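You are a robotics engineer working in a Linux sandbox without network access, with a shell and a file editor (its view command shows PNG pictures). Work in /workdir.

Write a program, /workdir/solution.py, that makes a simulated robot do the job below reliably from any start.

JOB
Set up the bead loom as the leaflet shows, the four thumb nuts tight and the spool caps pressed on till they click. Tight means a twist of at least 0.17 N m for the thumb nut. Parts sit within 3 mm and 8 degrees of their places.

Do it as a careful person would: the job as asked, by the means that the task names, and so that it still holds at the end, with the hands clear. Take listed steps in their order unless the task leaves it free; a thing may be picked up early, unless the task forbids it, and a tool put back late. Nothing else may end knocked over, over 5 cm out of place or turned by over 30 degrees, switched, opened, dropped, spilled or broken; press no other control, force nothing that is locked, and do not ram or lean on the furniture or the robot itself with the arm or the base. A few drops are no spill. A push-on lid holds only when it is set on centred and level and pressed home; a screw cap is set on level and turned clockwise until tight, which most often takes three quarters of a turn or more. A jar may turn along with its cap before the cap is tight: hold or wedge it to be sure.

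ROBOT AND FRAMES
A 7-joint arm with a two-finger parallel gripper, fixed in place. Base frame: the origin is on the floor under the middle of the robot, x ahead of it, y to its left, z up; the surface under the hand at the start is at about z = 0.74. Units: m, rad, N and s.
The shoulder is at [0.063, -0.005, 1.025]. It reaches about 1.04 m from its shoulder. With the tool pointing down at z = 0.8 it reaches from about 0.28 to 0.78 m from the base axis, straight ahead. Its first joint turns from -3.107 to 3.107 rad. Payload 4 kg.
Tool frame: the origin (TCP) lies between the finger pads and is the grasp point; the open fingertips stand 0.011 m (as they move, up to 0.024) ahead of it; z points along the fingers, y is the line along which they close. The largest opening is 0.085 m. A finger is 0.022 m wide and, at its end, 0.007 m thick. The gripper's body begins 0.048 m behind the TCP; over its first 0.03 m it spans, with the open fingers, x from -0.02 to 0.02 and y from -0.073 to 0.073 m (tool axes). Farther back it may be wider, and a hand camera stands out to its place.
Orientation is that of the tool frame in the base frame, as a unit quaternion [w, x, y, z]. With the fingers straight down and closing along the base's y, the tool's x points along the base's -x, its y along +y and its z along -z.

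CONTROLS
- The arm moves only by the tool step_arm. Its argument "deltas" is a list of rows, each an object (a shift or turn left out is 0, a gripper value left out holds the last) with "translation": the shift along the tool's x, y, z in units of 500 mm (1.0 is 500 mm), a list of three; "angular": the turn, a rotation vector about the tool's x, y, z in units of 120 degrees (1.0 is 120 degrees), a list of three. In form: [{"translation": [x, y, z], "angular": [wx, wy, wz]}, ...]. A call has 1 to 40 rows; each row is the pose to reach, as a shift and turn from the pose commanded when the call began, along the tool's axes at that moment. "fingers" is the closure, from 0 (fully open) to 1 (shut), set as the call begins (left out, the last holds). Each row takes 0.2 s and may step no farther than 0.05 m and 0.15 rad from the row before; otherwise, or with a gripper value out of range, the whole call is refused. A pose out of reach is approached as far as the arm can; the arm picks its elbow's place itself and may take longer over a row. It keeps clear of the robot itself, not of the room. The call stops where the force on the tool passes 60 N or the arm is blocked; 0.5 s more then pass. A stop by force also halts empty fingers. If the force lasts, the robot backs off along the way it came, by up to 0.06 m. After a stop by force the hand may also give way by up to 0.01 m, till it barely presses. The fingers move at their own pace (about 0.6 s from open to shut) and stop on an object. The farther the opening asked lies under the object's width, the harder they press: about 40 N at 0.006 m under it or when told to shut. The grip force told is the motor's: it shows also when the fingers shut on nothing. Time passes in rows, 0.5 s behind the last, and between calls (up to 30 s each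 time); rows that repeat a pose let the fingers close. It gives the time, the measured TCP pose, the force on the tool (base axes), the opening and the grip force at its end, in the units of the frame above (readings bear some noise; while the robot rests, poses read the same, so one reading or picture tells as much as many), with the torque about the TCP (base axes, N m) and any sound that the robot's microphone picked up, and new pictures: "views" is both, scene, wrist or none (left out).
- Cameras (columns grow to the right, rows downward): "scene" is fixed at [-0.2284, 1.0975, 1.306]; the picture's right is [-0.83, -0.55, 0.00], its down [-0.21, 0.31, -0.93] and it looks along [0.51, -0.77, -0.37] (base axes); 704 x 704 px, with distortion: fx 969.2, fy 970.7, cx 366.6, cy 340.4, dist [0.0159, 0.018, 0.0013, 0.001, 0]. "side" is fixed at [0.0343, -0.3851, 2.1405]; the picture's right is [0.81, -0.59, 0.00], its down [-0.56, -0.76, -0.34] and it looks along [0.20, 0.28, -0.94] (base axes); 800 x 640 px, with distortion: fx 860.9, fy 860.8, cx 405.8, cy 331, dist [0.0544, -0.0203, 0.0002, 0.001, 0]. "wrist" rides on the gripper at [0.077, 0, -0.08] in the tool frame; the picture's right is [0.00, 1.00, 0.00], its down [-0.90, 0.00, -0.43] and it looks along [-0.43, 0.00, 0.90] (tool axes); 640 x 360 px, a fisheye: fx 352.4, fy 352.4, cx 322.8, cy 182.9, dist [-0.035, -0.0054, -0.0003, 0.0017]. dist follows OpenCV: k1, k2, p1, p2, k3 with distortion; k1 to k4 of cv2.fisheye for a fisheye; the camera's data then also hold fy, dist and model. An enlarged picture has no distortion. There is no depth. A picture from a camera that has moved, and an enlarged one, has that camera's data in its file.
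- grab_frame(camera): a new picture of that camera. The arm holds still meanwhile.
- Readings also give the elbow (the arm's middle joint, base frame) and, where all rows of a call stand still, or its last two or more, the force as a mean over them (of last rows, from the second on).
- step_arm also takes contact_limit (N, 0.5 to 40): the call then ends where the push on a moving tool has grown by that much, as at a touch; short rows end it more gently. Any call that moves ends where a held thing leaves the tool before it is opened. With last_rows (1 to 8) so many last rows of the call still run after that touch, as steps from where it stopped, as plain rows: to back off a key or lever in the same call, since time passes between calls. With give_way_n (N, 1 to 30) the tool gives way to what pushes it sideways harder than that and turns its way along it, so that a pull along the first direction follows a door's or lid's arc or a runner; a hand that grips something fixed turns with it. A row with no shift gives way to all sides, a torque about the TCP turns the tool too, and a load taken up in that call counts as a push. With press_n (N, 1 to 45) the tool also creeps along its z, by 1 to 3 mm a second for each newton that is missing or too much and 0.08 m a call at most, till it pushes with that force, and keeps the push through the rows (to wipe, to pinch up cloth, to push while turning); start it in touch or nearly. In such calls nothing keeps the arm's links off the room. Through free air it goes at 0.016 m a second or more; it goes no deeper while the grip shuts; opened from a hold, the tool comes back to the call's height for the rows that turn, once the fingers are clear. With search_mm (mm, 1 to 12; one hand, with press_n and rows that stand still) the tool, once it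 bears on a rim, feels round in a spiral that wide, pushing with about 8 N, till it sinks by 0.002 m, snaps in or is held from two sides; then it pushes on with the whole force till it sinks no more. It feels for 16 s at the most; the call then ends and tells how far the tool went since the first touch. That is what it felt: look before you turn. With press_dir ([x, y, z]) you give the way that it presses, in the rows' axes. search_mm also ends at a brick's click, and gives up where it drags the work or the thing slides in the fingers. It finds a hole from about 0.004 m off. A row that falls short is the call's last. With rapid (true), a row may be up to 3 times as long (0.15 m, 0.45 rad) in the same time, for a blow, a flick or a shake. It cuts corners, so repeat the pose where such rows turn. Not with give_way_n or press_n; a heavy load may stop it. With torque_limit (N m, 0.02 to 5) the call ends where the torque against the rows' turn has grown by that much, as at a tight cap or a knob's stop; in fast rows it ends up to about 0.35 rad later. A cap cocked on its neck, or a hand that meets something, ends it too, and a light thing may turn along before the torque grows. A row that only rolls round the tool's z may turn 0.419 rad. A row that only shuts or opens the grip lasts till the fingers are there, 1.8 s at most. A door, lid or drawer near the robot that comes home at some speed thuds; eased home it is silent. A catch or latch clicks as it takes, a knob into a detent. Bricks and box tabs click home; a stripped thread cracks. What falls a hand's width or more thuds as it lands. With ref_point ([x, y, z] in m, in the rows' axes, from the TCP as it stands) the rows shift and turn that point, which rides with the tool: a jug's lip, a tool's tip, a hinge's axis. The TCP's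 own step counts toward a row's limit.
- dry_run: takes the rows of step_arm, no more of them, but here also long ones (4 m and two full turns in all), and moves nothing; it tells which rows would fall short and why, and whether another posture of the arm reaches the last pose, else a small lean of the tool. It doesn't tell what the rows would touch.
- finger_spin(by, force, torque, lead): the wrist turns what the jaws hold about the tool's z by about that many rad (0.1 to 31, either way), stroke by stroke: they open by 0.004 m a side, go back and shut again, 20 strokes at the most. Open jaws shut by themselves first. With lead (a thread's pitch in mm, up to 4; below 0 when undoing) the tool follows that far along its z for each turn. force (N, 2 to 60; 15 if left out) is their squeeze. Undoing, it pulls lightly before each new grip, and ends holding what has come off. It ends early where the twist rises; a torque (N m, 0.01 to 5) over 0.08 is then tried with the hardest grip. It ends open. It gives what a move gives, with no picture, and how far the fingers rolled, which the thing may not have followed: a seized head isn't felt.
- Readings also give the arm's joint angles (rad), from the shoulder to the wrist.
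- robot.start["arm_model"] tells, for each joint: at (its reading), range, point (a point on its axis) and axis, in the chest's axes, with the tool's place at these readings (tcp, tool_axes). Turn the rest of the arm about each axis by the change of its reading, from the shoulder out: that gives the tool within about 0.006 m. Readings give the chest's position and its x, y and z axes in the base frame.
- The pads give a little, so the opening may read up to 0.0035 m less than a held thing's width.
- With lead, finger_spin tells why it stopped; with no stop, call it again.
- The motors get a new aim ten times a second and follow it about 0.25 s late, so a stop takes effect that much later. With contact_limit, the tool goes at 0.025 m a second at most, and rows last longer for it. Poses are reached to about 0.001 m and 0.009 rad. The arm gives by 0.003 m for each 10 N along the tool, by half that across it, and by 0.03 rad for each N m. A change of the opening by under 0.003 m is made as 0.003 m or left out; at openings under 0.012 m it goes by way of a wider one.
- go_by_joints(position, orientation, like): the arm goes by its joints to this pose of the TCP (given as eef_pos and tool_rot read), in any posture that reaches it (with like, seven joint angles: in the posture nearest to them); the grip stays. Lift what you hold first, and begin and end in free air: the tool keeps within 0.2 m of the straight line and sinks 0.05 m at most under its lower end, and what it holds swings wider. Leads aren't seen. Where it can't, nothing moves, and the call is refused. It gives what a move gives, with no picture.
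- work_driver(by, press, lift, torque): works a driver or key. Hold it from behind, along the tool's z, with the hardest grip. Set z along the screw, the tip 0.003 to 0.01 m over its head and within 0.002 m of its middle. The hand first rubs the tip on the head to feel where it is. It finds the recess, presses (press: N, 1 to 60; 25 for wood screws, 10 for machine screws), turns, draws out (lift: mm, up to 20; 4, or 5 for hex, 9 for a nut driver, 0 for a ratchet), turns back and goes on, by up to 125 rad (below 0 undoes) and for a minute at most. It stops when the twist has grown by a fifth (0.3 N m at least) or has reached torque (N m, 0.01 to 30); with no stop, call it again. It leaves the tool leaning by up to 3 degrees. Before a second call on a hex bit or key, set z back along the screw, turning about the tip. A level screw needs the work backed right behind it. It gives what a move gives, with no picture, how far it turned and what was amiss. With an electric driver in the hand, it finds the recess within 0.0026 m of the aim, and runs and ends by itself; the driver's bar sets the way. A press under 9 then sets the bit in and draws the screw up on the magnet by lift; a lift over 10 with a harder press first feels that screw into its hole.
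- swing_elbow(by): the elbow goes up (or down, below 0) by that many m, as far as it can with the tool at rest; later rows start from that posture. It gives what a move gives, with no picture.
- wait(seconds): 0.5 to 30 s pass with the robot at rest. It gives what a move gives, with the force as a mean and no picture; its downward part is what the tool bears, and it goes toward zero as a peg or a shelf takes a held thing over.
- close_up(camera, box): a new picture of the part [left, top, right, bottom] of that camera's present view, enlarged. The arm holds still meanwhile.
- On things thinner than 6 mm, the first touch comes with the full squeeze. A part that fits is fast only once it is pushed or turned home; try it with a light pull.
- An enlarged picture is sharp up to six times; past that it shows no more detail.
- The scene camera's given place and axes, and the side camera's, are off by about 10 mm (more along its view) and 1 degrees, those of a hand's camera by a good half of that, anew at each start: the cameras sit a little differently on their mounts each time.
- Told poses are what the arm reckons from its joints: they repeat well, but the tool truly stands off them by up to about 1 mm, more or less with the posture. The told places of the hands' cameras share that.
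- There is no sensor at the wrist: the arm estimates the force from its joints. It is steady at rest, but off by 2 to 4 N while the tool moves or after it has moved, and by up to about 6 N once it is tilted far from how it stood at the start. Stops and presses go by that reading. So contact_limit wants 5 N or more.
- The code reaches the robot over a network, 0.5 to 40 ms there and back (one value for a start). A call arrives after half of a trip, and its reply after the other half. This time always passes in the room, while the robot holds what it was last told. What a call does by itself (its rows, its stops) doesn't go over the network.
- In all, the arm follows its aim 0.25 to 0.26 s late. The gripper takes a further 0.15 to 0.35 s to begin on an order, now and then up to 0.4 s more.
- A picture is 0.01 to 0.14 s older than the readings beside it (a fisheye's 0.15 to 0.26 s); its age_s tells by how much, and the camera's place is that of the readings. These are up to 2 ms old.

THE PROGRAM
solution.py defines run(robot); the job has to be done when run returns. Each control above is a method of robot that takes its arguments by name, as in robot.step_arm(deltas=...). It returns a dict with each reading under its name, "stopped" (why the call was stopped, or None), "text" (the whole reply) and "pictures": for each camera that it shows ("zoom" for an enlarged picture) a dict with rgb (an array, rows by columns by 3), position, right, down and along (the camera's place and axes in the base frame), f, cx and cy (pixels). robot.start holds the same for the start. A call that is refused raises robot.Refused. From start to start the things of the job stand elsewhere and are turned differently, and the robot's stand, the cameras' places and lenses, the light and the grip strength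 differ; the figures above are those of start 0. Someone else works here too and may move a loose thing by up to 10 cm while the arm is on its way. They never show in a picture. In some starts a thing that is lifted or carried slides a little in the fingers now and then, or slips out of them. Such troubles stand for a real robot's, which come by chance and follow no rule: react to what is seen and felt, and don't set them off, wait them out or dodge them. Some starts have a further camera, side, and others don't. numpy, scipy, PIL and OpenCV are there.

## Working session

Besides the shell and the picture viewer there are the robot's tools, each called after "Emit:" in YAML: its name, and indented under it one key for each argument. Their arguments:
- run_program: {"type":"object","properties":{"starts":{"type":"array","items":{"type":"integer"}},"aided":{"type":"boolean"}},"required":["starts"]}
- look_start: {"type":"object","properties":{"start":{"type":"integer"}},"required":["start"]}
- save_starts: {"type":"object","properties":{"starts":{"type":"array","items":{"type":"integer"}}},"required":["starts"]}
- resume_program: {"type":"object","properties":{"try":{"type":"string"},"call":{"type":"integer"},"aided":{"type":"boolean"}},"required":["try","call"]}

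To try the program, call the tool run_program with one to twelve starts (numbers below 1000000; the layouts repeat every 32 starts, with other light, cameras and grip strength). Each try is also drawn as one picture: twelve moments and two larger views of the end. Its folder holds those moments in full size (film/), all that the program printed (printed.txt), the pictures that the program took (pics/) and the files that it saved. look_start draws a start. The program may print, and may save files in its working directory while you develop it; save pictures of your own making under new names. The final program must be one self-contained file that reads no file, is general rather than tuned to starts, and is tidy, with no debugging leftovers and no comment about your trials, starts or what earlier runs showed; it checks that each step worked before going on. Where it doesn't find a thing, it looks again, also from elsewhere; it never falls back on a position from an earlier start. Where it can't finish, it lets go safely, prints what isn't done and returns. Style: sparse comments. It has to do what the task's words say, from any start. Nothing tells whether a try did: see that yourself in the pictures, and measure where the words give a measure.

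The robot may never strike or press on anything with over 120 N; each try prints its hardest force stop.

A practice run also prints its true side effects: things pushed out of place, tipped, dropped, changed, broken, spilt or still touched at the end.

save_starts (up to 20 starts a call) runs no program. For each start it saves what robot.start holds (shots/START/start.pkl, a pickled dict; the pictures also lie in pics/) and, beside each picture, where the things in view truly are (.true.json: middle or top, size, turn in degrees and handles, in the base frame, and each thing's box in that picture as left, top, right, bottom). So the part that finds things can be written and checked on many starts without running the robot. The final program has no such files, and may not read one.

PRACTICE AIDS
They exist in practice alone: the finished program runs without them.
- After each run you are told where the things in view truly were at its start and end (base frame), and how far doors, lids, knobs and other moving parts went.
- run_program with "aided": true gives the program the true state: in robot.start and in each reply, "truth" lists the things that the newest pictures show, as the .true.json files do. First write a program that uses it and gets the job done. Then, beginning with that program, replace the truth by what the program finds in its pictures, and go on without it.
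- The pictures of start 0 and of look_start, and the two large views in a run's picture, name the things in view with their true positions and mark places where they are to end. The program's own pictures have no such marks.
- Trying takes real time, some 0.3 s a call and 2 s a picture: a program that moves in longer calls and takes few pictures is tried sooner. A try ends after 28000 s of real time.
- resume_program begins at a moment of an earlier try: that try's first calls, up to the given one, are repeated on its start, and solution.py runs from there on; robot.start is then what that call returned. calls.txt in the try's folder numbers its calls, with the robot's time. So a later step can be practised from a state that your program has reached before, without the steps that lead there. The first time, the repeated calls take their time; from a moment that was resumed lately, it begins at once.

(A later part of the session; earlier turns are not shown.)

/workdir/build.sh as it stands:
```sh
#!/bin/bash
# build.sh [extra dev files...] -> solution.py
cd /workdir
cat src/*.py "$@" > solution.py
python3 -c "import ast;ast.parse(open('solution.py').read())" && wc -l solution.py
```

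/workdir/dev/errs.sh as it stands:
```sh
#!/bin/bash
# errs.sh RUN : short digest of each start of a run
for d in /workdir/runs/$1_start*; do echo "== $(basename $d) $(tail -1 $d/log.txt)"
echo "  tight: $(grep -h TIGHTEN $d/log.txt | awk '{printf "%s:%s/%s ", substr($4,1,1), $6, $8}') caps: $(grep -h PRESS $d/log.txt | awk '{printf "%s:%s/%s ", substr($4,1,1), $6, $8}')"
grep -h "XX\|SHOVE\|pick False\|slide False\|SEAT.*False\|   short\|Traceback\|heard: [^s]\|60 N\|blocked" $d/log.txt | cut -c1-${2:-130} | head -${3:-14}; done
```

```bash
cd /workdir && cat dev/trace.py && ls runs | tail -8
```

```text
# ---- dev tracing (not in the final file)
import re, pickle, time, os, sys, traceback
LOG = open('log.txt', 'w')
class Proxy:
    def __init__(s, robot): s._r = robot; s.n = 0; s.start = robot.start; s.Refused = robot.Refused; s.t = 0; s.truth = None
    def __getattr__(s, name):
        f = getattr(s._r, name)
        def call(**k):
            s.n += 1; r = f(**k); s.t = r.get('t', s.t); s.truth = r.get('truth', s.truth)
            if name not in ('close_up', 'dry_run'):
                extra = [l for l in r['text'].split('\n') if not l.startswith(('t:', 'eef_pos', 'tool_rot', 'contact_force', 'wrist_torque', 'opening', 'finger_force', 'joint', 'elbow', 'chest', 'mean', 'truth'))]
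                if 'press_n' in k and len(k['deltas']) > 1: log('   press', k['press_n'], r['eef_pos'][2], r['contact_force'])
                if extra and any(extra) and name != 'swing_elbow': log('   !', name, re.sub('; the commanded pose[^|]*', '', ' | '.join(extra))[:200], 'F', r.get('contact_force'), 'w', r.get('opening'))
            return r
        return call
P = None
def f3(v): return '(' + ' '.join('%.1f' % x for x in np.ravel(v)) + ')'
def log(*a): print('%d %.0f' % (P.n, P.t), *a, file=LOG, flush=True)
def delta(a, b, axes=np.eye(3)):
    t = twist_between(a, b); return f3(axes.T @ t[:3] * 1e3) + f3(axes.T @ t[3:] / DEG)
def overlay(name, shape, pose, views, others=()):
    ims = []
    for v in views[:3]:
        im = v.rgb[..., ::-1].copy(); m = match_edges(v, shape, pose, .5 * MM, others)
        if m is not None:
            for p, c, o in zip(m['pixels'], m['clear'], m['offsets']):
                cv2.circle(im, tuple(p.round().astype(int).tolist()), 1, (0, 255, 0) if c > .5 and abs(o) < max(.35 * MM, m['pixel']) else (0, 0, 255), -1)
        ims.append(cv2.resize(im, (480, 480), interpolation=cv2.INTER_AREA))
    if ims: cv2.imwrite('o%04d_%s.jpg' % (P.n, name), np.hstack(ims))
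LAST = []
def wrap_method(cls, name, after, before=lambda *a, **k: None):
    if not hasattr(cls, name): return
    f = getattr(cls, name)
    def g(*a, **k):
        b = before(*a, **k)
        try: r = f(*a, **k)
        except Exception as e:
            if not getattr(e, 'logged', 0): log('XX', name, repr(e)); e.logged = 1
            raise
        after(b, r, *a, **k); return r
    setattr(cls, name, g)
def tilt(p): return round(np.arccos(np.clip(p[2, 2], -1, 1)) / DEG)
def keep_view(b, r, *a, **k): LAST.append(r); del LAST[:-4]
wrap_method(Arm, 'close_up', keep_view)
def a_inspect(b, r, job, thing):
    S = job.scene; extra = ''
    if S.on_bed(thing.place):
        off = inv(S.bed) @ thing.pose; seat = min(HANDLING[thing.kind].seats, key=lambda s: norm(s[:3, 3] - off[:3, 3]))
        extra = 'SEAT %s %s' % (f3((off - seat)[:3, 3] * 1e3), job.sits_in(thing, seat))
    log('inspect', thing.kind.name, f3(thing.place * 1e3), 'tilt', tilt(thing.pose), 'moved', f3((thing.place - b[:3, 3]) * 1e3), 'sup %.2f' % thing.support, extra)
    overlay('inspect', thing.shape, thing.pose, LAST[-2:], S.solids(thing.place, thing))
wrap_method(Job, 'inspect', a_inspect, lambda job, thing: thing.pose.copy())
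wrap_method(Job, 'jiggle', lambda b, r, job, p, rad: log('jiggle', rad, 'sank %.1f' % ((b - job.arm.tool[2, 3]) * 1e3), job.arm.force), lambda job, *a: job.arm.tool[2, 3])
wrap_method(Job, 'set_down', lambda b, r, job: log('set down', f3(job.scene.loose[-1].place * 1e3), 'tilt', tilt(job.scene.loose[-1].pose), 'lean %.0f' % (lean_of(job.arm.tool) / DEG)))
ROLLS = []; GRIP = [0]
wrap_method(Arm, 'roll', lambda b, r, arm, by, *a, **k: by > 0 and (ROLLS.append(r), GRIP.__setitem__(0, arm.reading['finger_force'])))
wrap_method(Scene, 'confirm', lambda b, r, s, kind, *a: r and log('confirm', kind.name, 'sup %.2f col %.2f' % (r.support, r.colours / r.shape.radius ** 2)))
wrap_method(Job, 'shove', lambda b, r, job, t: log('SHOVE', t.kind.name, f3(t.place * 1e3)))
wrap_method(Job, 'look_over', lambda b, r, job: log('LOOKED OVER', len(job.scene.fitted)))
wrap_method(Job, 'tighten', lambda b, r, job, nut, seat: log('TIGHTEN', r, 'torque %.3f' % job.torque, 'h %.1f' % (job.height_over(nut, seat) * 1e3)))
wrap_method(Job, 'run_down', lambda b, r, job, nut, seat: (log('ran down', len(ROLLS), '%.2f' % sum(ROLLS), 'grip', GRIP[0]), ROLLS.clear(), checkpoint(job)))
wrap_method(Job, 'press', lambda b, r, job, cap, seat: log('PRESS', r, 'clicks', job.arm.clicks, 'h %.1f' % (job.height_over(cap, seat) * 1e3)))
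wrap_method(Arm, 'twist', lambda b, r, arm, *k: log('twist', 'z %.1f' % (arm.tool[2, 3] * 1e3), arm.force, np.round(np.reshape(r, (3, -1)).mean(1), 2)))
def a_pick(b, r, job, thing, g):
    log('pick', r, 'lean %.0f' % (lean_of(g.pose @ g.hold) / DEG), 'down' if g.down is not None else 'fit', 'w %.1f/%.1f' % (job.arm.opening * 1e3, g.width * 1e3), 'F', job.arm.reading['finger_force'], 'q3 %.2f' % job.arm.joints[2])
    if not r: overlay('pick', thing.shape, g.pose, LAST[-1:])
wrap_method(Job, 'pick', a_pick)
def a_held(b, r, job):
    log('held', delta(b, job.held.pose), 'sup %.2f' % job.held.support); overlay('held', job.held.shape, LAST[-1].tool @ job.held.pose, LAST[-1:])
wrap_method(Job, 'see_held', a_held, lambda job: job.held.pose.copy())
def a_bed(b, r, job, views):
    o = job.scene.solids()[:-1]
    log('bed', delta(b, job.scene.bed), 'sup %.2f' % edge_support(BED_SHAPE, job.scene.bed, views, o)[0]); overlay('bed', BED_SHAPE, job.scene.bed, views, o)
wrap_method(Job, 'track_bed', a_bed, lambda job, views: job.scene.bed.copy())
def a_slide(b, r, job, target, *a):
    log('slide', r, 'off', delta(job.scene.bed @ target @ inv(job.held.pose), job.arm.tool, job.arm.tool[:3, :3]), 'F', f3(job.arm.force - b))
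wrap_method(Job, 'slide_home', a_slide, lambda job, *a: job.arm.force)
def a_survey(b, r, job, *a):
    log('survey n', len(job.scene.loose), 'fix', delta(np.eye(4), job.arm.fix), 'bed', f3(job.scene.bed[:3, 3] * 1e3)); checkpoint(job)
wrap_method(Job, 'survey', a_survey)
def checkpoint(job):
    s = job.scene; a = job.arm
    d = dict(scene={k: v for k, v in s.__dict__.items() if k not in ('evidence', 'loose', 'fitted', 'mats')}, loose=[(t.kind.name, t.pose) for t in s.loose], sups=[t.support for t in s.loose],
             fitted=[(k.name, p) for k, p in s.fitted], arm={k: v for k, v in a.__dict__.items() if k not in ('robot', 'reading', 'kinematics')}, kin=a.kinematics.__dict__,
             held=job.held and (job.held.kind.name, job.held.pose, job.held.width))
    import zlib
    open('state%04d.pkl' % P.n, 'wb').write(zlib.compress(pickle.dumps(d), 1))
wrap_method(Job, 'advance', lambda b, r, job, kind: (log('-- done', kind.name, len(job.scene.fitted)), checkpoint(job)))
wrap_method(Arm, 'follow', lambda b, r, arm, poses, *a, **k: r or arm.reading['stopped'] or log('   short', delta(list(poses)[-1], arm.tool), f3(arm.joints)))
def restore(robot, path):
    import zlib
    d = pickle.loads(zlib.decompress(open(path, 'rb').read())); K = {k.name: k for k in KINDS}
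    kin = Kinematics.__new__(Kinematics); kin.__dict__ = d['kin']
    arm = Arm.__new__(Arm); arm.__dict__ = dict(d['arm'], robot=robot, reading=robot.start, kinematics=kin)
    old = Arm.__init__, Arm.__new__
    Arm.__init__ = lambda self, robot: self.__dict__.update(arm.__dict__); job = Job(robot); Arm.__init__ = old[0]
    s = Scene.__new__(Scene); s.__dict__ = dict(d['scene'], evidence=evidence_table(), mats=[], loose=[Thing(K[n], p) for n, p in d['loose']], fitted=[(K[n], p) for n, p in d['fitted']])
    for t, v in zip(s.loose, d.get('sups', [])): t.support = v
    job.scene = s; job.held = d['held'] and Held(K[d['held'][0]], *d['held'][1:]); job.calibrated = True; job.arm.clicks = 0
    return job
real_run = run
def run(robot):
    global P
    P = Proxy(robot); t0 = time.process_time()
    try: experiment(P)
    except Exception: log(traceback.format_exc()); print(traceback.format_exc()[-400:])
    log('cpu %.0f' % (time.process_time() - t0))
def experiment(robot): real_run(robot)
033_start1
033_start2
033_start3
033_start4
033_start5
034_start4
035_start4
036_start4
```

```bash
cd /workdir && ./build.sh dev/trace.py
```

```text
2325 solution.py
```

Emit:
run_program:
  starts: [0,1,3,4,5,26]

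```text
start 0: the program ran to its end; ended at 2225 s after 1668 calls; force stops 0; side effects: none; picture: runs/037_start0/film.png
truly, at the start (base frame, m): loom bed middle [0.518, -0.02, 0.791], turned 75.0 degrees; loom cheek middle [0.643, 0.345, 0.748], turned -93.0 degrees; loom cheek middle [0.565, 0.335, 0.779], turned 90.0 degrees; loom cheek middle [0.548, 0.438, 0.749], turned 163.0 degrees; loom cheek middle [0.57, 0.214, 0.779], turned -51.0 degrees; warp roller middle [0.447, 0.29, 0.76], turned -180.0 degrees; spring bridge middle [0.565, -0.335, 0.757], turned -180.0 degrees; black thread spool middle [0.37, -0.403, 0.765], turned -62.0 degrees; teal seed bead tin middle [0.323, 0.194, 0.76], turned 142.0 degrees; warp roller middle [0.393, 0.29, 0.76], turned -180.0 degrees; spring bridge middle [0.511, -0.335, 0.757], turned -180.0 degrees; white thread spool middle [0.314, -0.476, 0.753], turned 178.0 degrees; red seed bead tin middle [0.321, 0.383, 0.76], turned -150.0 degrees; thumb nut middle [0.44, -0.274, 0.757], turned -18.0 degrees; thumb nut middle [0.492, -0.247, 0.757], turned -89.0 degrees; thumb nut middle [0.454, -0.362, 0.757], turned 90.0 degrees
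truly, at the end (base frame, m): loom bed middle [0.519, -0.018, 0.791], turned 74.0 degrees; loom cheek middle [0.601, 0.089, 0.789], turned 74.0 degrees; loom cheek middle [0.505, 0.116, 0.789], turned 75.0 degrees; loom cheek middle [0.534, -0.152, 0.789], turned -106.0 degrees; loom cheek middle [0.438, -0.125, 0.789], turned -106.0 degrees; warp roller middle [0.558, 0.114, 0.807], turned 74.0 degrees; spring bridge middle [0.551, 0.092, 0.827], turned -106.0 degrees; black thread spool middle [0.47, -0.042, 0.78], turned 23.0 degrees; teal seed bead tin middle [0.545, -0.062, 0.77], turned 137.0 degrees; warp roller middle [0.482, -0.149, 0.807], turned 74.0 degrees; spring bridge middle [0.49, -0.128, 0.827], turned -106.0 degrees; white thread spool middle [0.489, 0.028, 0.78], turned 166.0 degrees; red seed bead tin middle [0.564, 0.007, 0.77], turned -170.0 degrees; thumb nut middle [0.598, 0.079, 0.839], turned 12.0 degrees; thumb nut middle [0.537, -0.142, 0.839], turned -67.0 degrees; thumb nut middle [0.502, 0.106, 0.839], turned 135.0 degrees
Looking again: no free way.
Looking again: no free way.
Looking again: no free way.
Looking again: the roller is not where it was.
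The loom is set up.

start 1: the program ran to its end; ended at 2166 s after 1566 calls; force stops 1, the hardest at 70 N; side effects: none; picture: runs/037_start1/film.png
truly, at the start (base frame, m): loom bed middle [0.565, -0.002, 0.791], turned -96.0 degrees; loom cheek middle [0.432, 0.404, 0.779], turned 21.0 degrees; loom cheek middle [0.779, 0.314, 0.77], turned 50.0 degrees; loom cheek middle [0.411, 0.219, 0.779], turned -25.0 degrees; loom cheek middle [0.691, 0.212, 0.77], turned -90.0 degrees; warp roller middle [0.491, 0.312, 0.76], turned 179.0 degrees; spring bridge middle [0.597, -0.367, 0.757], turned 84.0 degrees; black thread spool middle [0.45, -0.36, 0.765], turned 84.0 degrees; teal seed bead tin middle [0.559, 0.359, 0.76], turned -60.0 degrees; warp roller middle [0.437, 0.314, 0.76], turned 179.0 degrees; spring bridge middle [0.52, -0.319, 0.757], turned -89.0 degrees; white thread spool middle [0.563, -0.453, 0.756], turned 177.0 degrees; red seed bead tin middle [0.359, 0.394, 0.76], turned -89.0 degrees; thumb nut middle [0.504, -0.252, 0.757], turned 90.0 degrees; thumb nut middle [0.502, -0.21, 0.748], turned -29.0 degrees; thumb nut middle [0.454, -0.274, 0.757], turned 77.0 degrees
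truly, at the end (base frame, m): loom bed middle [0.564, 0.002, 0.791], turned -96.0 degrees; loom cheek middle [0.501, -0.116, 0.789], turned -96.0 degrees; loom cheek middle [0.626, 0.121, 0.789], turned 84.0 degrees; loom cheek middle [0.527, 0.132, 0.789], turned 84.0 degrees; loom cheek middle [0.601, -0.127, 0.789], turned -96.0 degrees; warp roller middle [0.579, 0.139, 0.807], turned 84.0 degrees; spring bridge middle [0.577, 0.117, 0.827], turned 84.0 degrees; black thread spool middle [0.61, 0.033, 0.78], turned 159.0 degrees; teal seed bead tin middle [0.532, 0.042, 0.77], turned -54.0 degrees; warp roller middle [0.551, -0.133, 0.807], turned 84.0 degrees; spring bridge middle [0.551, -0.111, 0.827], turned -96.0 degrees; white thread spool middle [0.602, -0.037, 0.78], turned -112.0 degrees; red seed bead tin middle [0.524, -0.029, 0.77], turned 169.0 degrees; thumb nut middle [0.625, 0.111, 0.839], turned 144.0 degrees; thumb nut middle [0.502, -0.107, 0.839], turned 36.0 degrees; thumb nut middle [0.526, 0.122, 0.839], turned 124.0 degrees
Looking again: the cheek is not clear to see in the fingers.
Looking again: no cheek is in sight.
Looking again: no cheek is in sight.
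The loom is set up.

start 3: the program ran to its end; ended at 2450 s after 1766 calls; force stops 0; side effects: none; picture: runs/037_start3/film.png
truly, at the start (base frame, m): loom bed middle [0.481, 0.058, 0.791], turned -142.0 degrees; loom cheek middle [0.64, 0.539, 0.749], turned -1.0 degrees; loom cheek middle [0.745, 0.447, 0.77], turned 135.0 degrees; loom cheek middle [0.401, 0.34, 0.779], turned 112.0 degrees; loom cheek middle [0.673, 0.251, 0.77], turned -16.0 degrees; warp roller middle [0.538, 0.317, 0.76], turned -35.0 degrees; spring bridge middle [0.619, -0.235, 0.757], turned -177.0 degrees; black thread spool middle [0.366, -0.316, 0.765], turned -170.0 degrees; teal seed bead tin middle [0.557, 0.5, 0.757], turned 5.0 degrees; warp roller middle [0.443, 0.39, 0.76], turned -180.0 degrees; spring bridge middle [0.565, -0.238, 0.757], turned -177.0 degrees; white thread spool middle [0.552, -0.342, 0.765], turned -23.0 degrees; red seed bead tin middle [0.568, 0.435, 0.76], turned 141.0 degrees; thumb nut middle [0.504, -0.159, 0.757], turned 93.0 degrees; thumb nut middle [0.526, -0.214, 0.757], turned -67.0 degrees; thumb nut middle [0.51, -0.268, 0.757], turned 93.0 degrees
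truly, at the end (base frame, m): loom bed middle [0.48, 0.059, 0.791], turned -142.0 degrees; loom cheek middle [0.413, -0.057, 0.789], turned -142.0 degrees; loom cheek middle [0.351, 0.021, 0.789], turned -142.0 degrees; loom cheek middle [0.61, 0.097, 0.789], turned 38.0 degrees; loom cheek middle [0.548, 0.176, 0.789], turned 38.0 degrees; warp roller middle [0.373, -0.025, 0.807], turned -142.0 degrees; spring bridge middle [0.571, 0.13, 0.827], turned -142.0 degrees; black thread spool middle [0.535, 0.049, 0.78], turned -119.0 degrees; teal seed bead tin middle [0.487, 0.11, 0.77], turned 15.0 degrees; warp roller middle [0.589, 0.144, 0.807], turned 38.0 degrees; spring bridge middle [0.391, -0.012, 0.827], turned -142.0 degrees; white thread spool middle [0.478, 0.004, 0.78], turned 12.0 degrees; red seed bead tin middle [0.431, 0.065, 0.77], turned 104.0 degrees; thumb nut middle [0.421, -0.051, 0.839], turned 97.0 degrees; thumb nut middle [0.54, 0.17, 0.839], turned -36.0 degrees; thumb nut middle [0.602, 0.091, 0.839], turned 119.0 degrees
Looking again: the cheek slipped out of the fingers.
Looking again: the thumb nut slipped out of the fingers.
The loom is set up.

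start 4: the program ran to its end; ended at 2439 s after 1819 calls; force stops 0; side effects: none; picture: runs/037_start4/film.png
truly, at the start (base frame, m): loom bed middle [0.64, 0.08, 0.791], turned -90.0 degrees; loom cheek middle [0.568, 0.482, 0.779], turned 175.0 degrees; loom cheek middle [0.758, 0.246, 0.77], turned 37.0 degrees; loom cheek middle [0.653, 0.487, 0.779], turned 7.0 degrees; loom cheek middle [0.842, 0.353, 0.77], turned -160.0 degrees; warp roller middle [0.525, 0.258, 0.751], turned 87.0 degrees; spring bridge middle [0.715, -0.235, 0.757], turned 180.0 degrees; black thread spool middle [0.422, -0.3, 0.753], turned -92.0 degrees; teal seed bead tin middle [0.484, 0.345, 0.76], turned 90.0 degrees; warp roller middle [0.543, 0.39, 0.76], turned 180.0 degrees; spring bridge middle [0.606, -0.252, 0.757], turned 99.0 degrees; white thread spool middle [0.463, -0.197, 0.765], turned -54.0 degrees; red seed bead tin middle [0.47, 0.449, 0.76], turned 68.0 degrees; thumb nut middle [0.587, -0.113, 0.751], turned -66.0 degrees; thumb nut middle [0.555, -0.191, 0.757], turned -72.0 degrees; thumb nut middle [0.666, -0.115, 0.751], turned 38.0 degrees
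truly, at the end (base frame, m): loom bed middle [0.638, 0.082, 0.791], turned -90.0 degrees; loom cheek middle [0.688, -0.043, 0.789], turned -90.0 degrees; loom cheek middle [0.587, 0.207, 0.789], turned 90.0 degrees; loom cheek middle [0.687, 0.207, 0.789], turned 90.0 degrees; loom cheek middle [0.587, -0.043, 0.789], turned -90.0 degrees; warp roller middle [0.639, 0.219, 0.807], turned 90.0 degrees; spring bridge middle [0.637, 0.197, 0.827], turned -90.0 degrees; black thread spool middle [0.679, 0.119, 0.78], turned -166.0 degrees; teal seed bead tin middle [0.601, 0.118, 0.77], turned 98.0 degrees; warp roller middle [0.638, -0.054, 0.807], turned 90.0 degrees; spring bridge middle [0.637, -0.033, 0.827], turned 90.0 degrees; white thread spool middle [0.679, 0.046, 0.78], turned 15.0 degrees; red seed bead tin middle [0.602, 0.047, 0.77], turned 65.0 degrees; thumb nut middle [0.687, 0.197, 0.839], turned 124.0 degrees; thumb nut middle [0.587, 0.197, 0.839], turned -44.0 degrees; thumb nut middle [0.688, -0.033, 0.839], turned -118.0 degrees
The loom is set up.

start 5: the program ran to its end; ended at 2361 s after 1710 calls; force stops 0; side effects: none; picture: runs/037_start5/film.png
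truly, at the start (base frame, m): loom bed middle [0.584, 0.144, 0.791], turned 87.0 degrees; loom cheek middle [0.693, 0.524, 0.779], turned -113.0 degrees; loom cheek middle [0.751, 0.272, 0.77], turned -41.0 degrees; loom cheek middle [0.613, 0.534, 0.779], turned 7.0 degrees; loom cheek middle [0.709, 0.418, 0.779], turned 139.0 degrees; warp roller middle [0.618, 0.44, 0.76], turned -179.0 degrees; spring bridge middle [0.749, -0.234, 0.757], turned -81.0 degrees; black thread spool middle [0.706, -0.283, 0.765], turned -117.0 degrees; teal seed bead tin middle [0.49, 0.372, 0.76], turned -48.0 degrees; warp roller middle [0.564, 0.439, 0.76], turned -179.0 degrees; spring bridge middle [0.661, -0.185, 0.757], turned -180.0 degrees; white thread spool middle [0.537, -0.089, 0.765], turned 153.0 degrees; red seed bead tin middle [0.458, 0.442, 0.756], turned -62.0 degrees; thumb nut middle [0.602, -0.048, 0.748], turned -58.0 degrees; thumb nut middle [0.654, -0.065, 0.751], turned -19.0 degrees; thumb nut middle [0.604, -0.212, 0.757], turned 90.0 degrees
truly, at the end (base frame, m): loom bed middle [0.584, 0.146, 0.791], turned 87.0 degrees; loom cheek middle [0.629, 0.019, 0.789], turned -93.0 degrees; loom cheek middle [0.64, 0.268, 0.789], turned 88.0 degrees; loom cheek middle [0.54, 0.273, 0.789], turned 87.0 degrees; loom cheek middle [0.529, 0.023, 0.789], turned -93.0 degrees; warp roller middle [0.59, 0.282, 0.807], turned 87.0 degrees; spring bridge middle [0.59, 0.26, 0.827], turned -93.0 degrees; black thread spool middle [0.541, 0.111, 0.78], turned -55.0 degrees; teal seed bead tin middle [0.619, 0.108, 0.77], turned -47.0 degrees; warp roller middle [0.579, 0.01, 0.807], turned 88.0 degrees; spring bridge middle [0.58, 0.031, 0.827], turned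 -93.0 degrees; white thread spool middle [0.545, 0.184, 0.78], turned -162.0 degrees; red seed bead tin middle [0.623, 0.18, 0.77], turned -13.0 degrees; thumb nut middle [0.639, 0.258, 0.839], turned -130.0 degrees; thumb nut middle [0.529, 0.033, 0.839], turned 134.0 degrees; thumb nut middle [0.629, 0.029, 0.839], turned 102.0 degrees
Looking again: the cheek slipped out of the fingers.
Looking again: the bridge slipped out of the fingers.
The loom is set up.

start 26: the program ran to its end; ended at 1992 s after 1479 calls; force stops 0; side effects: none; picture: runs/037_start26/film.png
truly, at the start (base frame, m): loom bed middle [0.589, -0.076, 0.791], turned 90.0 degrees; loom cheek middle [0.598, 0.327, 0.779], turned -120.0 degrees; loom cheek middle [0.777, 0.296, 0.77], turned 105.0 degrees; loom cheek middle [0.409, 0.258, 0.779], turned 167.0 degrees; loom cheek middle [0.757, 0.184, 0.77], turned -106.0 degrees; warp roller middle [0.547, 0.24, 0.76], turned -180.0 degrees; spring bridge middle [0.687, -0.452, 0.757], turned -54.0 degrees; black thread spool middle [0.41, -0.451, 0.765], turned 2.0 degrees; teal seed bead tin middle [0.389, 0.141, 0.757], turned 111.0 degrees; warp roller middle [0.493, 0.24, 0.76], turned -180.0 degrees; spring bridge middle [0.611, -0.385, 0.757], turned -180.0 degrees; white thread spool middle [0.365, -0.335, 0.753], turned 91.0 degrees; red seed bead tin middle [0.423, 0.336, 0.76], turned -138.0 degrees; thumb nut middle [0.541, -0.343, 0.757], turned -143.0 degrees; thumb nut middle [0.628, -0.272, 0.752], turned -155.0 degrees; thumb nut middle [0.507, -0.414, 0.757], turned -67.0 degrees
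truly, at the end (base frame, m): loom bed middle [0.589, -0.073, 0.791], turned 90.0 degrees; loom cheek middle [0.639, 0.052, 0.789], turned 90.0 degrees; loom cheek middle [0.539, -0.198, 0.789], turned -90.0 degrees; loom cheek middle [0.54, 0.052, 0.789], turned 90.0 degrees; loom cheek middle [0.639, -0.198, 0.789], turned -90.0 degrees; warp roller middle [0.59, -0.21, 0.807], turned 90.0 degrees; spring bridge middle [0.59, -0.188, 0.827], turned -90.0 degrees; black thread spool middle [0.548, -0.109, 0.78], turned 15.0 degrees; teal seed bead tin middle [0.626, -0.109, 0.77], turned 59.0 degrees; warp roller middle [0.589, 0.064, 0.807], turned 90.0 degrees; spring bridge middle [0.59, 0.041, 0.827], turned -90.0 degrees; white thread spool middle [0.547, -0.037, 0.78], turned 84.0 degrees; red seed bead tin middle [0.625, -0.037, 0.77], turned 130.0 degrees; thumb nut middle [0.539, -0.188, 0.839], turned -140.0 degrees; thumb nut middle [0.639, -0.188, 0.839], turned 154.0 degrees; thumb nut middle [0.639, 0.042, 0.839], turned -23.0 degrees
The loom is set up.
```

```bash
cd /workdir && dev/errs.sh 037 170 20
```

```text
== 037_start0 1668 2224 cpu 155
  tight: T:0.335/0.5 F:0.172/0.5 T:0.279/0.7 T:0.319/0.9 T:0.331/1.1  caps: T:1/0.1 T:2/-0.0 
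320 505 inspect roller (556.1 113.5 807.1) tilt 90 moved (0.9 0.3 0.2) sup 0.70 SEAT (1.1 -1.9 -0.5) False
1316 1783 XX set_down Trouble('no free way')
1318 1786 XX set_down Trouble('no free way')
1320 1789 XX set_down Trouble('no free way')
1589 2140 XX inspect Trouble('the roller is not where it was')
== 037_start1 1566 2166 cpu 208
  tight: T:0.361/0.7 T:0.205/0.2 T:0.231/0.7 T:0.359/-0.1  caps: T:1/0.2 T:2/0.1 
77 111    short (8.0 -1.6 16.2)(-0.2 -2.1 -0.3) (0.3 0.5 0.0 1.6 -0.0 1.0 1.2)
79 113    short (7.0 0.6 16.5)(-0.3 -1.9 0.3) (0.3 0.5 0.0 1.6 -0.0 1.0 1.2)
84 122 XX see_held Trouble('the cheek is not clear to see in the fingers')
256 399 XX advance Trouble('no cheek is in sight')
318 460 XX advance Trouble('no cheek is in sight')
== 037_start26 1479 1992 cpu 110
  tight: F:0.011/1.0 T:0.237/0.0 T:0.295/0.6 T:0.299/0.6 T:0.293/0.5  caps: T:1/0.3 T:2/0.2 
297 444 SHOVE bridge (643.5 -396.1 754.6)
== 037_start3 1766 2450 cpu 207
  tight: F:0.049/3.4 T:0.210/0.7 T:0.289/0.3 T:0.285/1.0 T:0.254/0.1  caps: T:1/0.2 T:2/-0.1 
220 357    ! step_arm heard: thud | stopped in row 10: the held thing left the tool F [1.0, 1.9, 1.5] w 0.0084
221 358 XX advance Trouble('the cheek slipped out of the fingers')
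1222 1707 XX advance Trouble('the thumb nut slipped out of the fingers')
1719 2383 inspect red tin (429.9 65.2 769.8) tilt 8 moved (0.9 -0.3 -1.2) sup 0.54 SEAT (-0.4 -0.3 -1.1) False
1723 2388 inspect red tin (430.1 65.7 770.3) tilt 8 moved (0.2 0.5 0.5) sup 0.54 SEAT (-0.4 0.0 -1.2) False
== 037_start4 1819 2439 cpu 134
  tight: T:0.200/0.7 T:0.363/-0.1 F:0.130/0.7 F:0.133/0.5 F:0.195/0.4 T:0.322/0.4 F:0.144/0.5 T:0.231/0.6  caps: T:1/0.7 T:2/-0.1 
893 1268    ! step_arm stops so far: 1 | stopped in row 1: the arm was blocked (hand on something outside) F [-3.4, -1.3, 2.0] w 0.0052
992 1368    ! step_arm stops so far: 2 | stopped in row 1: the arm was blocked (hand on something outside) F [-2.7, -2.4, 0.5] w 0.0052
1193 1564    ! step_arm stops so far: 3 | stopped in row 1: the arm was blocked (hand on something outside) F [-4.0, 0.9, 2.2] w 0.0056
1381 1855    ! step_arm stops so far: 4 | stopped in row 1: the arm was blocked (hand on something outside) F [-0.9, -1.5, -0.2] w 0.0056
1476 1950    ! step_arm stops so far: 5 | stopped in row 1: the arm was blocked (hand on something outside) F [-3.7, -1.0, 0.8] w 0.0056
== 037_start5 1710 2361 cpu 194
  tight: T:0.356/0.8 T:0.273/0.6 T:0.321/0.4 F:0.174/0.4 T:0.268/0.3  caps: T:1/0.9 T:2/-0.1 
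73 105    ! step_arm heard: thud | stopped in row 6: the held thing left the tool F [-0.3, -0.4, 1.2] w 0.0085
74 106 XX set_down Trouble('the cheek slipped out of the fingers')
429 678 XX advance Trouble('the bridge slipped out of the fingers')
1319 1914    ! step_arm stops so far: 1 | stopped in row 1: the arm was blocked (hand on something outside) F [-0.4, -0.6, 5.8] w 0.0048
1429 2010    ! step_arm stops so far: 2 | stopped in row 1: the arm was blocked (hand on something outside) F [-1.8, -0.6, 5.6] w 0.0055
```

View /workdir/runs/037_start4/film.png

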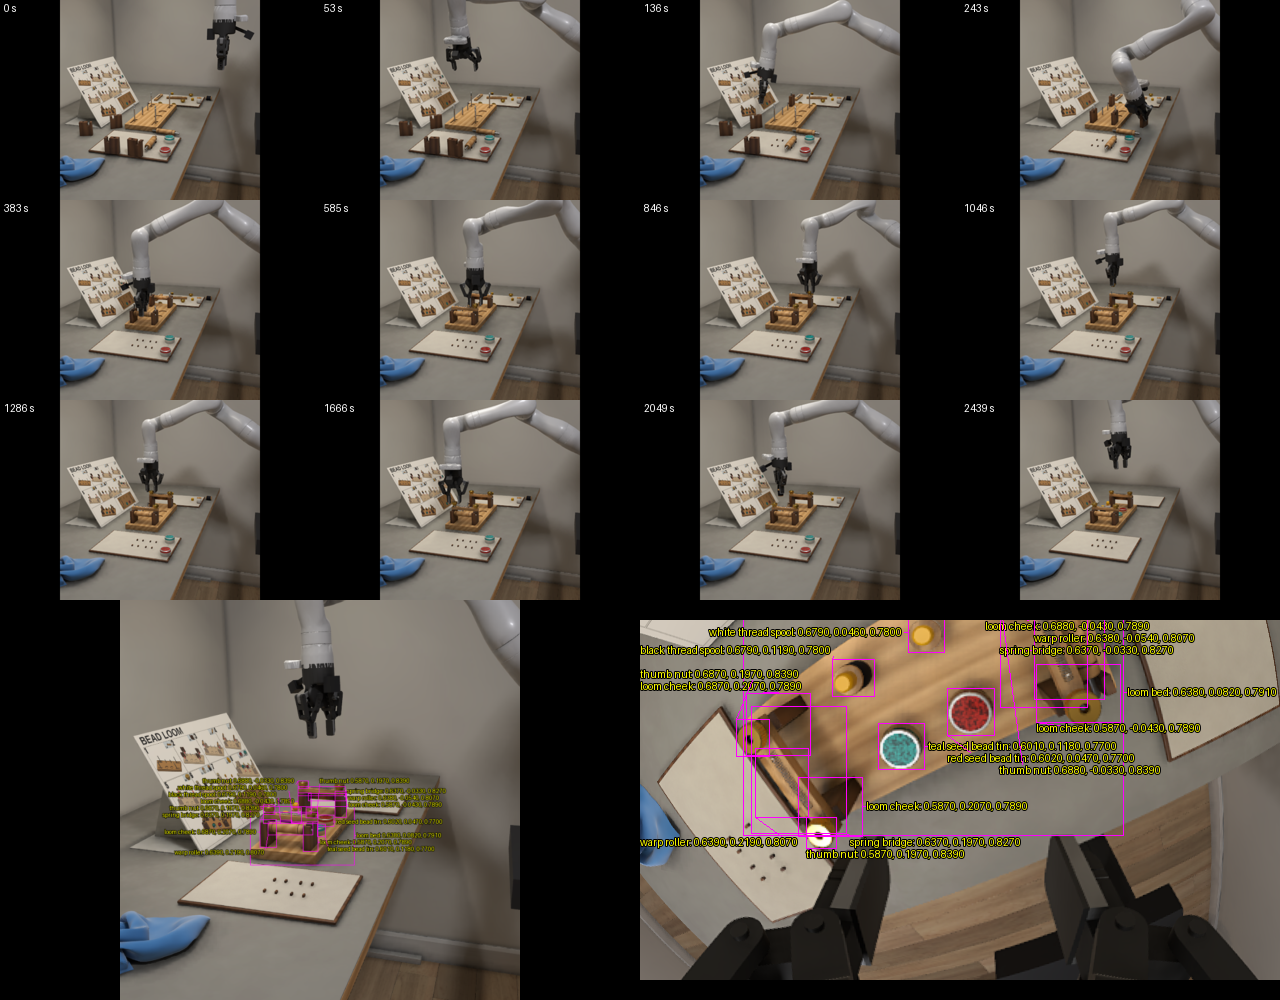

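```bash
cd /workdir && for s in 4 0 3; do echo == $s; grep -h "ran down\|twist\|TIGHTEN\|blocked" runs/037_start$s/log.txt | cut -c1-150; done
```

```text
== 4
427 657 ran down 13 38.00 grip 22.0
453 680 twist z 891.6 [-0.9 -0.4 -0.2] [0.14 0.08 0.08]
498 716 twist z 870.8 [-0.4 -1.8 45.5] [0.19 0.3  0.3 ]
509 725 TIGHTEN True torque 0.200 h 0.7
620 920 ran down 13 38.00 grip 22.0
646 944 twist z 891.7 [-0.4 -1.1 -2. ] [0.04 0.11 0.05]
691 979 twist z 870.8 [-1.  -1.8 47.7] [0.32 0.39 0.45]
701 988 TIGHTEN True torque 0.363 h -0.1
828 1213 ran down 13 38.00 grip 21.7
854 1236 twist z 891.8 [ 0.2 -0.8 -1.7] [0.12 0.08 0.09]
893 1268    ! step_arm stops so far: 1 | stopped in row 1: the arm was blocked (hand on something outside) F [-3.4, -1.3, 2.0] w 0.0052
901 1274 twist z 871.1 [-4.3 -0.6 26.7] [0.25 0.33 0.14]
909 1280 TIGHTEN False torque 0.130 h 0.7
924 1311 ran down 2 5.18 grip 21.4
950 1334 twist z 891.9 [-1.4 -0.3 -1.8] [0.09 0.12 0.04]
992 1368    ! step_arm stops so far: 2 | stopped in row 1: the arm was blocked (hand on something outside) F [-2.7, -2.4, 0.5] w 0.0052
998 1373 twist z 870.9 [-4.8 -0.6 21.2] [0.36 0.29 0.17]
1005 1378 TIGHTEN False torque 0.133 h 0.5
1020 1408 ran down 2 3.86 grip 21.9
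1046 1431 twist z 892.4 [-0.4 -1.2 -1.2] [0.1  0.12 0.1 ]
1093 1468 twist z 870.8 [-1.9 -0.9 46.1] [0.42 0.29 0.32]
1105 1478 TIGHTEN False torque 0.195 h 0.4
1120 1504 ran down 2 3.20 grip 21.1
1146 1527 twist z 892.0 [ 0.2  0.1 -0.2] [0.02 0.07 0.01]
1193 1564    ! step_arm stops so far: 3 | stopped in row 1: the arm was blocked (hand on something outside) F [-4.0, 0.9, 2.2] w 0.0056
1194 1564 twist z 870.8 [-3.   0.4  4.9] [0.46 0.42 0.31]
1199 1570 TIGHTEN True torque 0.322 h 0.4
1330 1811 ran down 13 38.00 grip 21.8
1356 1834 twist z 892.4 [-0.2 -1.3 -1. ] [0.1  0.04 0.08]
1381 1855    ! step_arm stops so far: 4 | stopped in row 1: the arm was blocked (hand on something outside) F [-0.9, -1.5, -0.2] w 0.0056
1403 1871 twist z 870.8 [-4.3 -3.5 44.9] [0.2  0.18 0.25]
1415 1880 TIGHTEN False torque 0.144 h 0.5
1430 1910 ran down 2 3.89 grip 21.8
1456 1933 twist z 891.8 [ 0.  -2.1 -1.2] [ 0.03 -0.02  0.05]
1476 1950    ! step_arm stops so far: 5 | stopped in row 1: the arm was blocked (hand on something outside) F [-3.7, -1.0, 0.8] w 0.0056
1505 1972 twist z 870.9 [-1.  -1.7 43.9] [0.1  0.24 0.26]
1517 1982 TIGHTEN True torque 0.231 h 0.6
== 0
504 795 ran down 15 37.98 grip 39.4
530 818 twist z 892.6 [ 0.1 -1.2 -2.7] [-0.04 -0.1  -0.11]
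572 850 twist z 871.5 [-1.5 -0.5 46.3] [0.18 0.23 0.27]
582 857 TIGHTEN True torque 0.335 h 0.5
699 1052 ran down 14 37.99 grip 40.2
725 1075 twist z 892.3 [-0.3  0.5 -2.5] [-0.13 -0.06 -0.16]
770 1112 twist z 871.6 [-4.5 -1.5 39.6] [0.21 0.08 0.07]
780 1120 TIGHTEN False torque 0.172 h 0.5
801 1146 ran down 3 0.45 grip 39.7
826 1166 twist z 892.3 [ 0.2 -1.2 -1.5] [-0.12 -0.15 -0.14]
872 1204 twist z 871.8 [-3. -1. 44.] [0.09 0.04 0.2 ]
882 1212 TIGHTEN True torque 0.279 h 0.7
993 1392 ran down 13 37.77 grip 39.9
1018 1412 twist z 892.1 [-1.7 -0.5 -2.5] [-0.14 -0.19 -0.16]
1062 1445 twist z 871.5 [-0.3  0.6 46. ] [0.14 0.15 0.16]
1072 1453 TIGHTEN True torque 0.319 h 0.9
1199 1666 ran down 13 37.43 grip 39.9
1224 1684 twist z 891.7 [-0.5  0.5 -2.9] [-0.2  -0.11 -0.15]
1266 1717 twist z 871.3 [-0.2 -1.1 44.7] [0.16 0.17 0.18]
1275 1724 TIGHTEN True torque 0.331 h 1.1
== 3
610 940 ran down 9 17.99 grip 25.8
636 963 twist z 891.3 [0.1 2.2 0.7] [-0.02  0.11  0.15]
680 999 twist z 873.8 [ 0.6 -0.1 50.1] [0.11 0.12 0.13]
690 1007 TIGHTEN False torque 0.049 h 3.4
747 1107 ran down 9 20.12 grip 26.0
773 1130 twist z 892.1 [0.5 1.9 1.6] [0.16 0.3  0.17]
816 1165 twist z 871.1 [ 2.3 -0.4 49.4] [0.48 0.46 0.39]
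826 1173 TIGHTEN True torque 0.210 h 0.7
936 1366 ran down 13 37.75 grip 26.3
961 1386 twist z 892.6 [0.3 1.3 1.4] [ 0.17 -0.05  0.11]
1005 1422 twist z 870.9 [ 0.6  0.4 47.9] [0.11 0.32 0.38]
1016 1431 TIGHTEN True torque 0.289 h 0.3
1133 1624 ran down 14 37.99 grip 25.5
1159 1646 twist z 891.6 [0.3 1.2 2.6] [0.04 0.08 0.16]
1201 1680 twist z 871.1 [ 0.4 -0.8 49.6] [0.35 0.39 0.37]
1210 1688 TIGHTEN True torque 0.285 h 1.0
1402 1984 ran down 14 38.00 grip 26.0
1428 2007 twist z 893.0 [0.3 3.4 1.1] [0.15 0.23 0.36]
1469 2041 twist z 871.0 [ 1.3  2.3 48.8] [0.38 0.51 0.47]
1477 2047 TIGHTEN True torque 0.254 h 0.1
```

```bash
cd /workdir && awk '$1>=55 && $1<=140' runs/037_start1/log.txt | cut -c1-190; grep -n "^7[5-9]\|^8[0-5]" runs/037_start1/calls.txt | cut -c1-250
```

```text
57 54 survey n 18 fix (2.6 4.1 -7.9)(-0.5 0.1 -0.3) bed (565.4 -1.3 740.9)
62 92 inspect cheek (432.4 403.9 779.5) tilt 0 moved (0.0 -0.4 0.7) sup 0.81 
68 101 pick True lean 0 fit w 16.0/16.0 F 18.9 q3 0.24
73 107 held (-0.7 0.1 0.2)(0.1 -0.3 -0.0) sup 0.84
73 107 bed (-0.3 -0.1 -0.1)(-0.0 0.0 0.0) sup 0.86
75 109    ! step_arm stopped in row 1: the held thing left the tool F [-0.1, -2.1, -0.1] w 0.0094
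77 111    short (8.0 -1.6 16.2)(-0.2 -2.1 -0.3) (0.3 0.5 0.0 1.6 -0.0 1.0 1.2)
79 113    short (7.0 0.6 16.5)(-0.3 -1.9 0.3) (0.3 0.5 0.0 1.6 -0.0 1.0 1.2)
81 115    ! step_arm stops so far: 1, the hardest at 70 N | stopped in row 2: the force on the tool passed its limit at 70 N (the readings are from after the stop) F [-2.4, -2.3, 1.7] w 0.01
82 121    ! step_arm stops so far: 1, the hardest at 70 N | stopped in row 25: the force on the tool changed by as much as was asked F [-2.0, -1.5, 3.3] w 0.0121
83 122    ! step_arm stops so far: 1, the hardest at 70 N F [-2.2, -1.8, 3.2] w 0.0121
84 122 XX see_held Trouble('the cheek is not clear to see in the fingers')
85 126    ! step_arm stops so far: 1, the hardest at 70 N F [-1.7, -2.1, 1.0] w 0.0121
86 133    ! step_arm stops so far: 1, the hardest at 70 N F [1.1, -2.2, 2.0] w 0.0121
87 137    ! step_arm stops so far: 1, the hardest at 70 N F [-1.7, -2.8, 1.9] w 0.0121
88 139    ! step_arm stops so far: 1, the hardest at 70 N F [-2.0, -2.6, 2.4] w 0.0121
89 140    ! step_arm stops so far: 1, the hardest at 70 N F [-2.0, -3.2, 1.7] w 0.0121
90 141    ! step_arm stops so far: 1, the hardest at 70 N F [-2.7, -1.5, 2.2] w 0.0199
91 143    ! step_arm stops so far: 1, the hardest at 70 N F [-1.9, -3.3, 1.4] w 0.0199
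91 143 set down (409.6 109.8 770.6) tilt 0 lean 1
93 148    ! step_arm stops so far: 1, the hardest at 70 N F [-0.2, -3.1, 0.8] w 0.085
94 152    ! step_arm stops so far: 1, the hardest at 70 N F [-1.5, -3.3, 0.7] w 0.085
95 153    ! step_arm stops so far: 1, the hardest at 70 N F [-1.3, -3.2, 0.5] w 0.085
98 155    ! step_arm stops so far: 1, the hardest at 70 N F [-0.5, -0.8, 1.1] w 0.085
101 157    ! step_arm stops so far: 1, the hardest at 70 N F [-2.3, -1.9, 1.1] w 0.085
104 159    ! step_arm stops so far: 1, the hardest at 70 N F [-0.3, -1.2, 0.8] w 0.085
107 161    ! step_arm stops so far: 1, the hardest at 70 N F [-0.8, -1.1, 1.3] w 0.085
110 163    ! step_arm stops so far: 1, the hardest at 70 N F [-0.4, -2.1, 2.3] w 0.085
113 168    ! step_arm stops so far: 1, the hardest at 70 N F [-0.7, -1.9, 1.6] w 0.085
114 170    ! step_arm stops so far: 1, the hardest at 70 N F [-1.7, -2.1, 1.1] w 0.085
117 172    ! step_arm stops so far: 1, the hardest at 70 N F [-1.3, -1.2, 1.7] w 0.085
120 174    ! step_arm stops so far: 1, the hardest at 70 N F [-0.3, -0.7, 1.6] w 0.085
123 176    ! step_arm stops so far: 1, the hardest at 70 N F [0.9, -3.4, 2.4] w 0.085
126 178    ! step_arm stops so far: 1, the hardest at 70 N F [-3.2, -1.1, 2.1] w 0.085
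129 180    ! step_arm stops so far: 1, the hardest at 70 N F [-2.4, -1.2, -0.3] w 0.085
132 188    ! step_arm stops so far: 1, the hardest at 70 N F [-2.4, -0.6, 1.7] w 0.085
135 191    ! step_arm stops so far: 1, the hardest at 70 N F [-0.2, -2.6, -1.1] w 0.085
138 193    ! step_arm stops so far: 1, the hardest at 70 N F [-1.6, -4.3, 0.5] w 0.085
75:75 108.7 s step_arm
76:76 109.8 s step_arm
77:77 110.9 s step_arm
78:78 112.0 s step_arm
79:79 113.2 s step_arm
80:80 114.3 s step_arm
81:81 115.2 s step_arm
82:82 120.6 s step_arm
83:83 121.8 s step_arm
84:84 121.8 s close_up
85:85 125.8 s step_arm
750:750 1077.5 s step_arm
751:751 1078.9 s step_arm
752:752 1080.0 s step_arm
753:753 1081.1 s step_arm
754:754 1082.3 s step_arm
755:755 1083.4 s step_arm
756:756 1085.5 s step_arm
757:757 1086.6 s step_arm
758:758 1086.7 s close_up
759:759 1088.7 s step_arm
760:760 1090.1 s step_arm
761:761 1091.8 s step_arm
762:762 1091.9 s close_up
763:763 1093.9 s step_arm
764:764 1093.9 s close_up
765:765 1098.9 s step_arm
766:766 1100.4 s step_arm
767:767 1101.5 s step_arm
768:768 1102.4 s step_arm
769:769 1104.0 s step_arm
770:770 1107.4 s step_arm
771:771 1109.0 s step_arm
772:772 1111.6 s step_arm
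773:773 1112.7 s step_arm
774:774 1113.7 s step_arm
775:775 1115.4 s step_arm
776:776 1118.6 s step_arm
777:777 1121.0 s step_arm
778:778 1123.7 s step_arm
779:779 1124.9 s step_arm
780:780 1125.8 s step_arm
781:781 1127.3 s step_arm
782:782 1130.5 s step_arm
783:783 1132.8 s step_arm
784:784 1135.5 s step_arm
785:785 1136.6 s step_arm
786:786 1137.5 s step_arm
787:787 1139.1 s step_arm
788:788 1141.6 s step_arm
789:789 1143.2 s step_arm
790:790 1144.6 s step_arm
791:791 1145.7 s step_arm
792:792 1146.7 s step_arm
793:793 1148.2 s step_arm
794:794 1151.9 s step_arm
795:795 1153.4 s step_arm
796:796 1156.0 s step_arm
797:797 1157.2 s step_arm
798:798 1158.1 s step_arm
799:799 1159.6 s step_arm
800:800 1162.8 s step_arm
801:801 1165.0 s step_arm
802:802 1167.8 s step_arm
803:803 1169.0 s step_arm
804:804 1169.9 s step_arm
805:805 1171.6 s step_arm
806:806 1174.8 s step_arm
807:807 1176.3 s step_arm
808:808 1179.1 s step_arm
809:809 1180.2 s step_arm
810:810 1181.1 s step_arm
811:811 1182.7 s step_arm
812:812 1185.0 s step_arm
813:813 1186.7 s step_arm
814:814 1188.4 s step_arm
815:815 1189.5 s step_arm
816:816 1190.4 s step_arm
817:817 1191.9 s step_arm
818:818 1194.6 s step_arm
819:819 1196.1 s step_arm
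820:820 1198.9 s step_arm
821:821 1200.1 s step_arm
822:822 1201.0 s step_arm
823:823 1202.7 s step_arm
824:824 1204.7 s step_arm
825:825 1206.3 s step_arm
826:826 1207.9 s step_arm
827:827 1209.0 s step_arm
828:828 1209.9 s step_arm
829:829 1211.5 s step_arm
830:830 1215.3 s step_arm
831:831 1216.9 s step_arm
832:832 1219.7 s step_arm
833:833 1220.8 s step_arm
834:834 1221.8 s step_arm
835:835 1223.3 s step_arm
836:836 1226.0 s step_arm
837:837 1227.5 s step_arm
838:838 1230.1 s step_arm
839:839 1231.2 s step_arm
840:840 1232.2 s step_arm
841:841 1233.7 s step_arm
842:842 1238.5 s step_arm
843:843 1240.0 s step_arm
844:844 1243.4 s step_arm
845:845 1245.3 s step_arm
846:846 1246.2 s step_arm
847:847 1247.7 s step_arm
848:848 1250.5 s step_arm
849:849 1251.9 s step_arm
850:850 1254.5 s step_arm
851:851 1255.6 s step_arm
852:852 1256.6 s step_arm
853:853 1258.1 s step_arm
854:854 1258.9 s step_arm
855:855 1260.4 s step_arm
856:856 1261.1 s step_arm
857:857 1262.1 s step_arm
858:858 1264.2 s swing_elbow
859:859 1267.2 s step_arm
```

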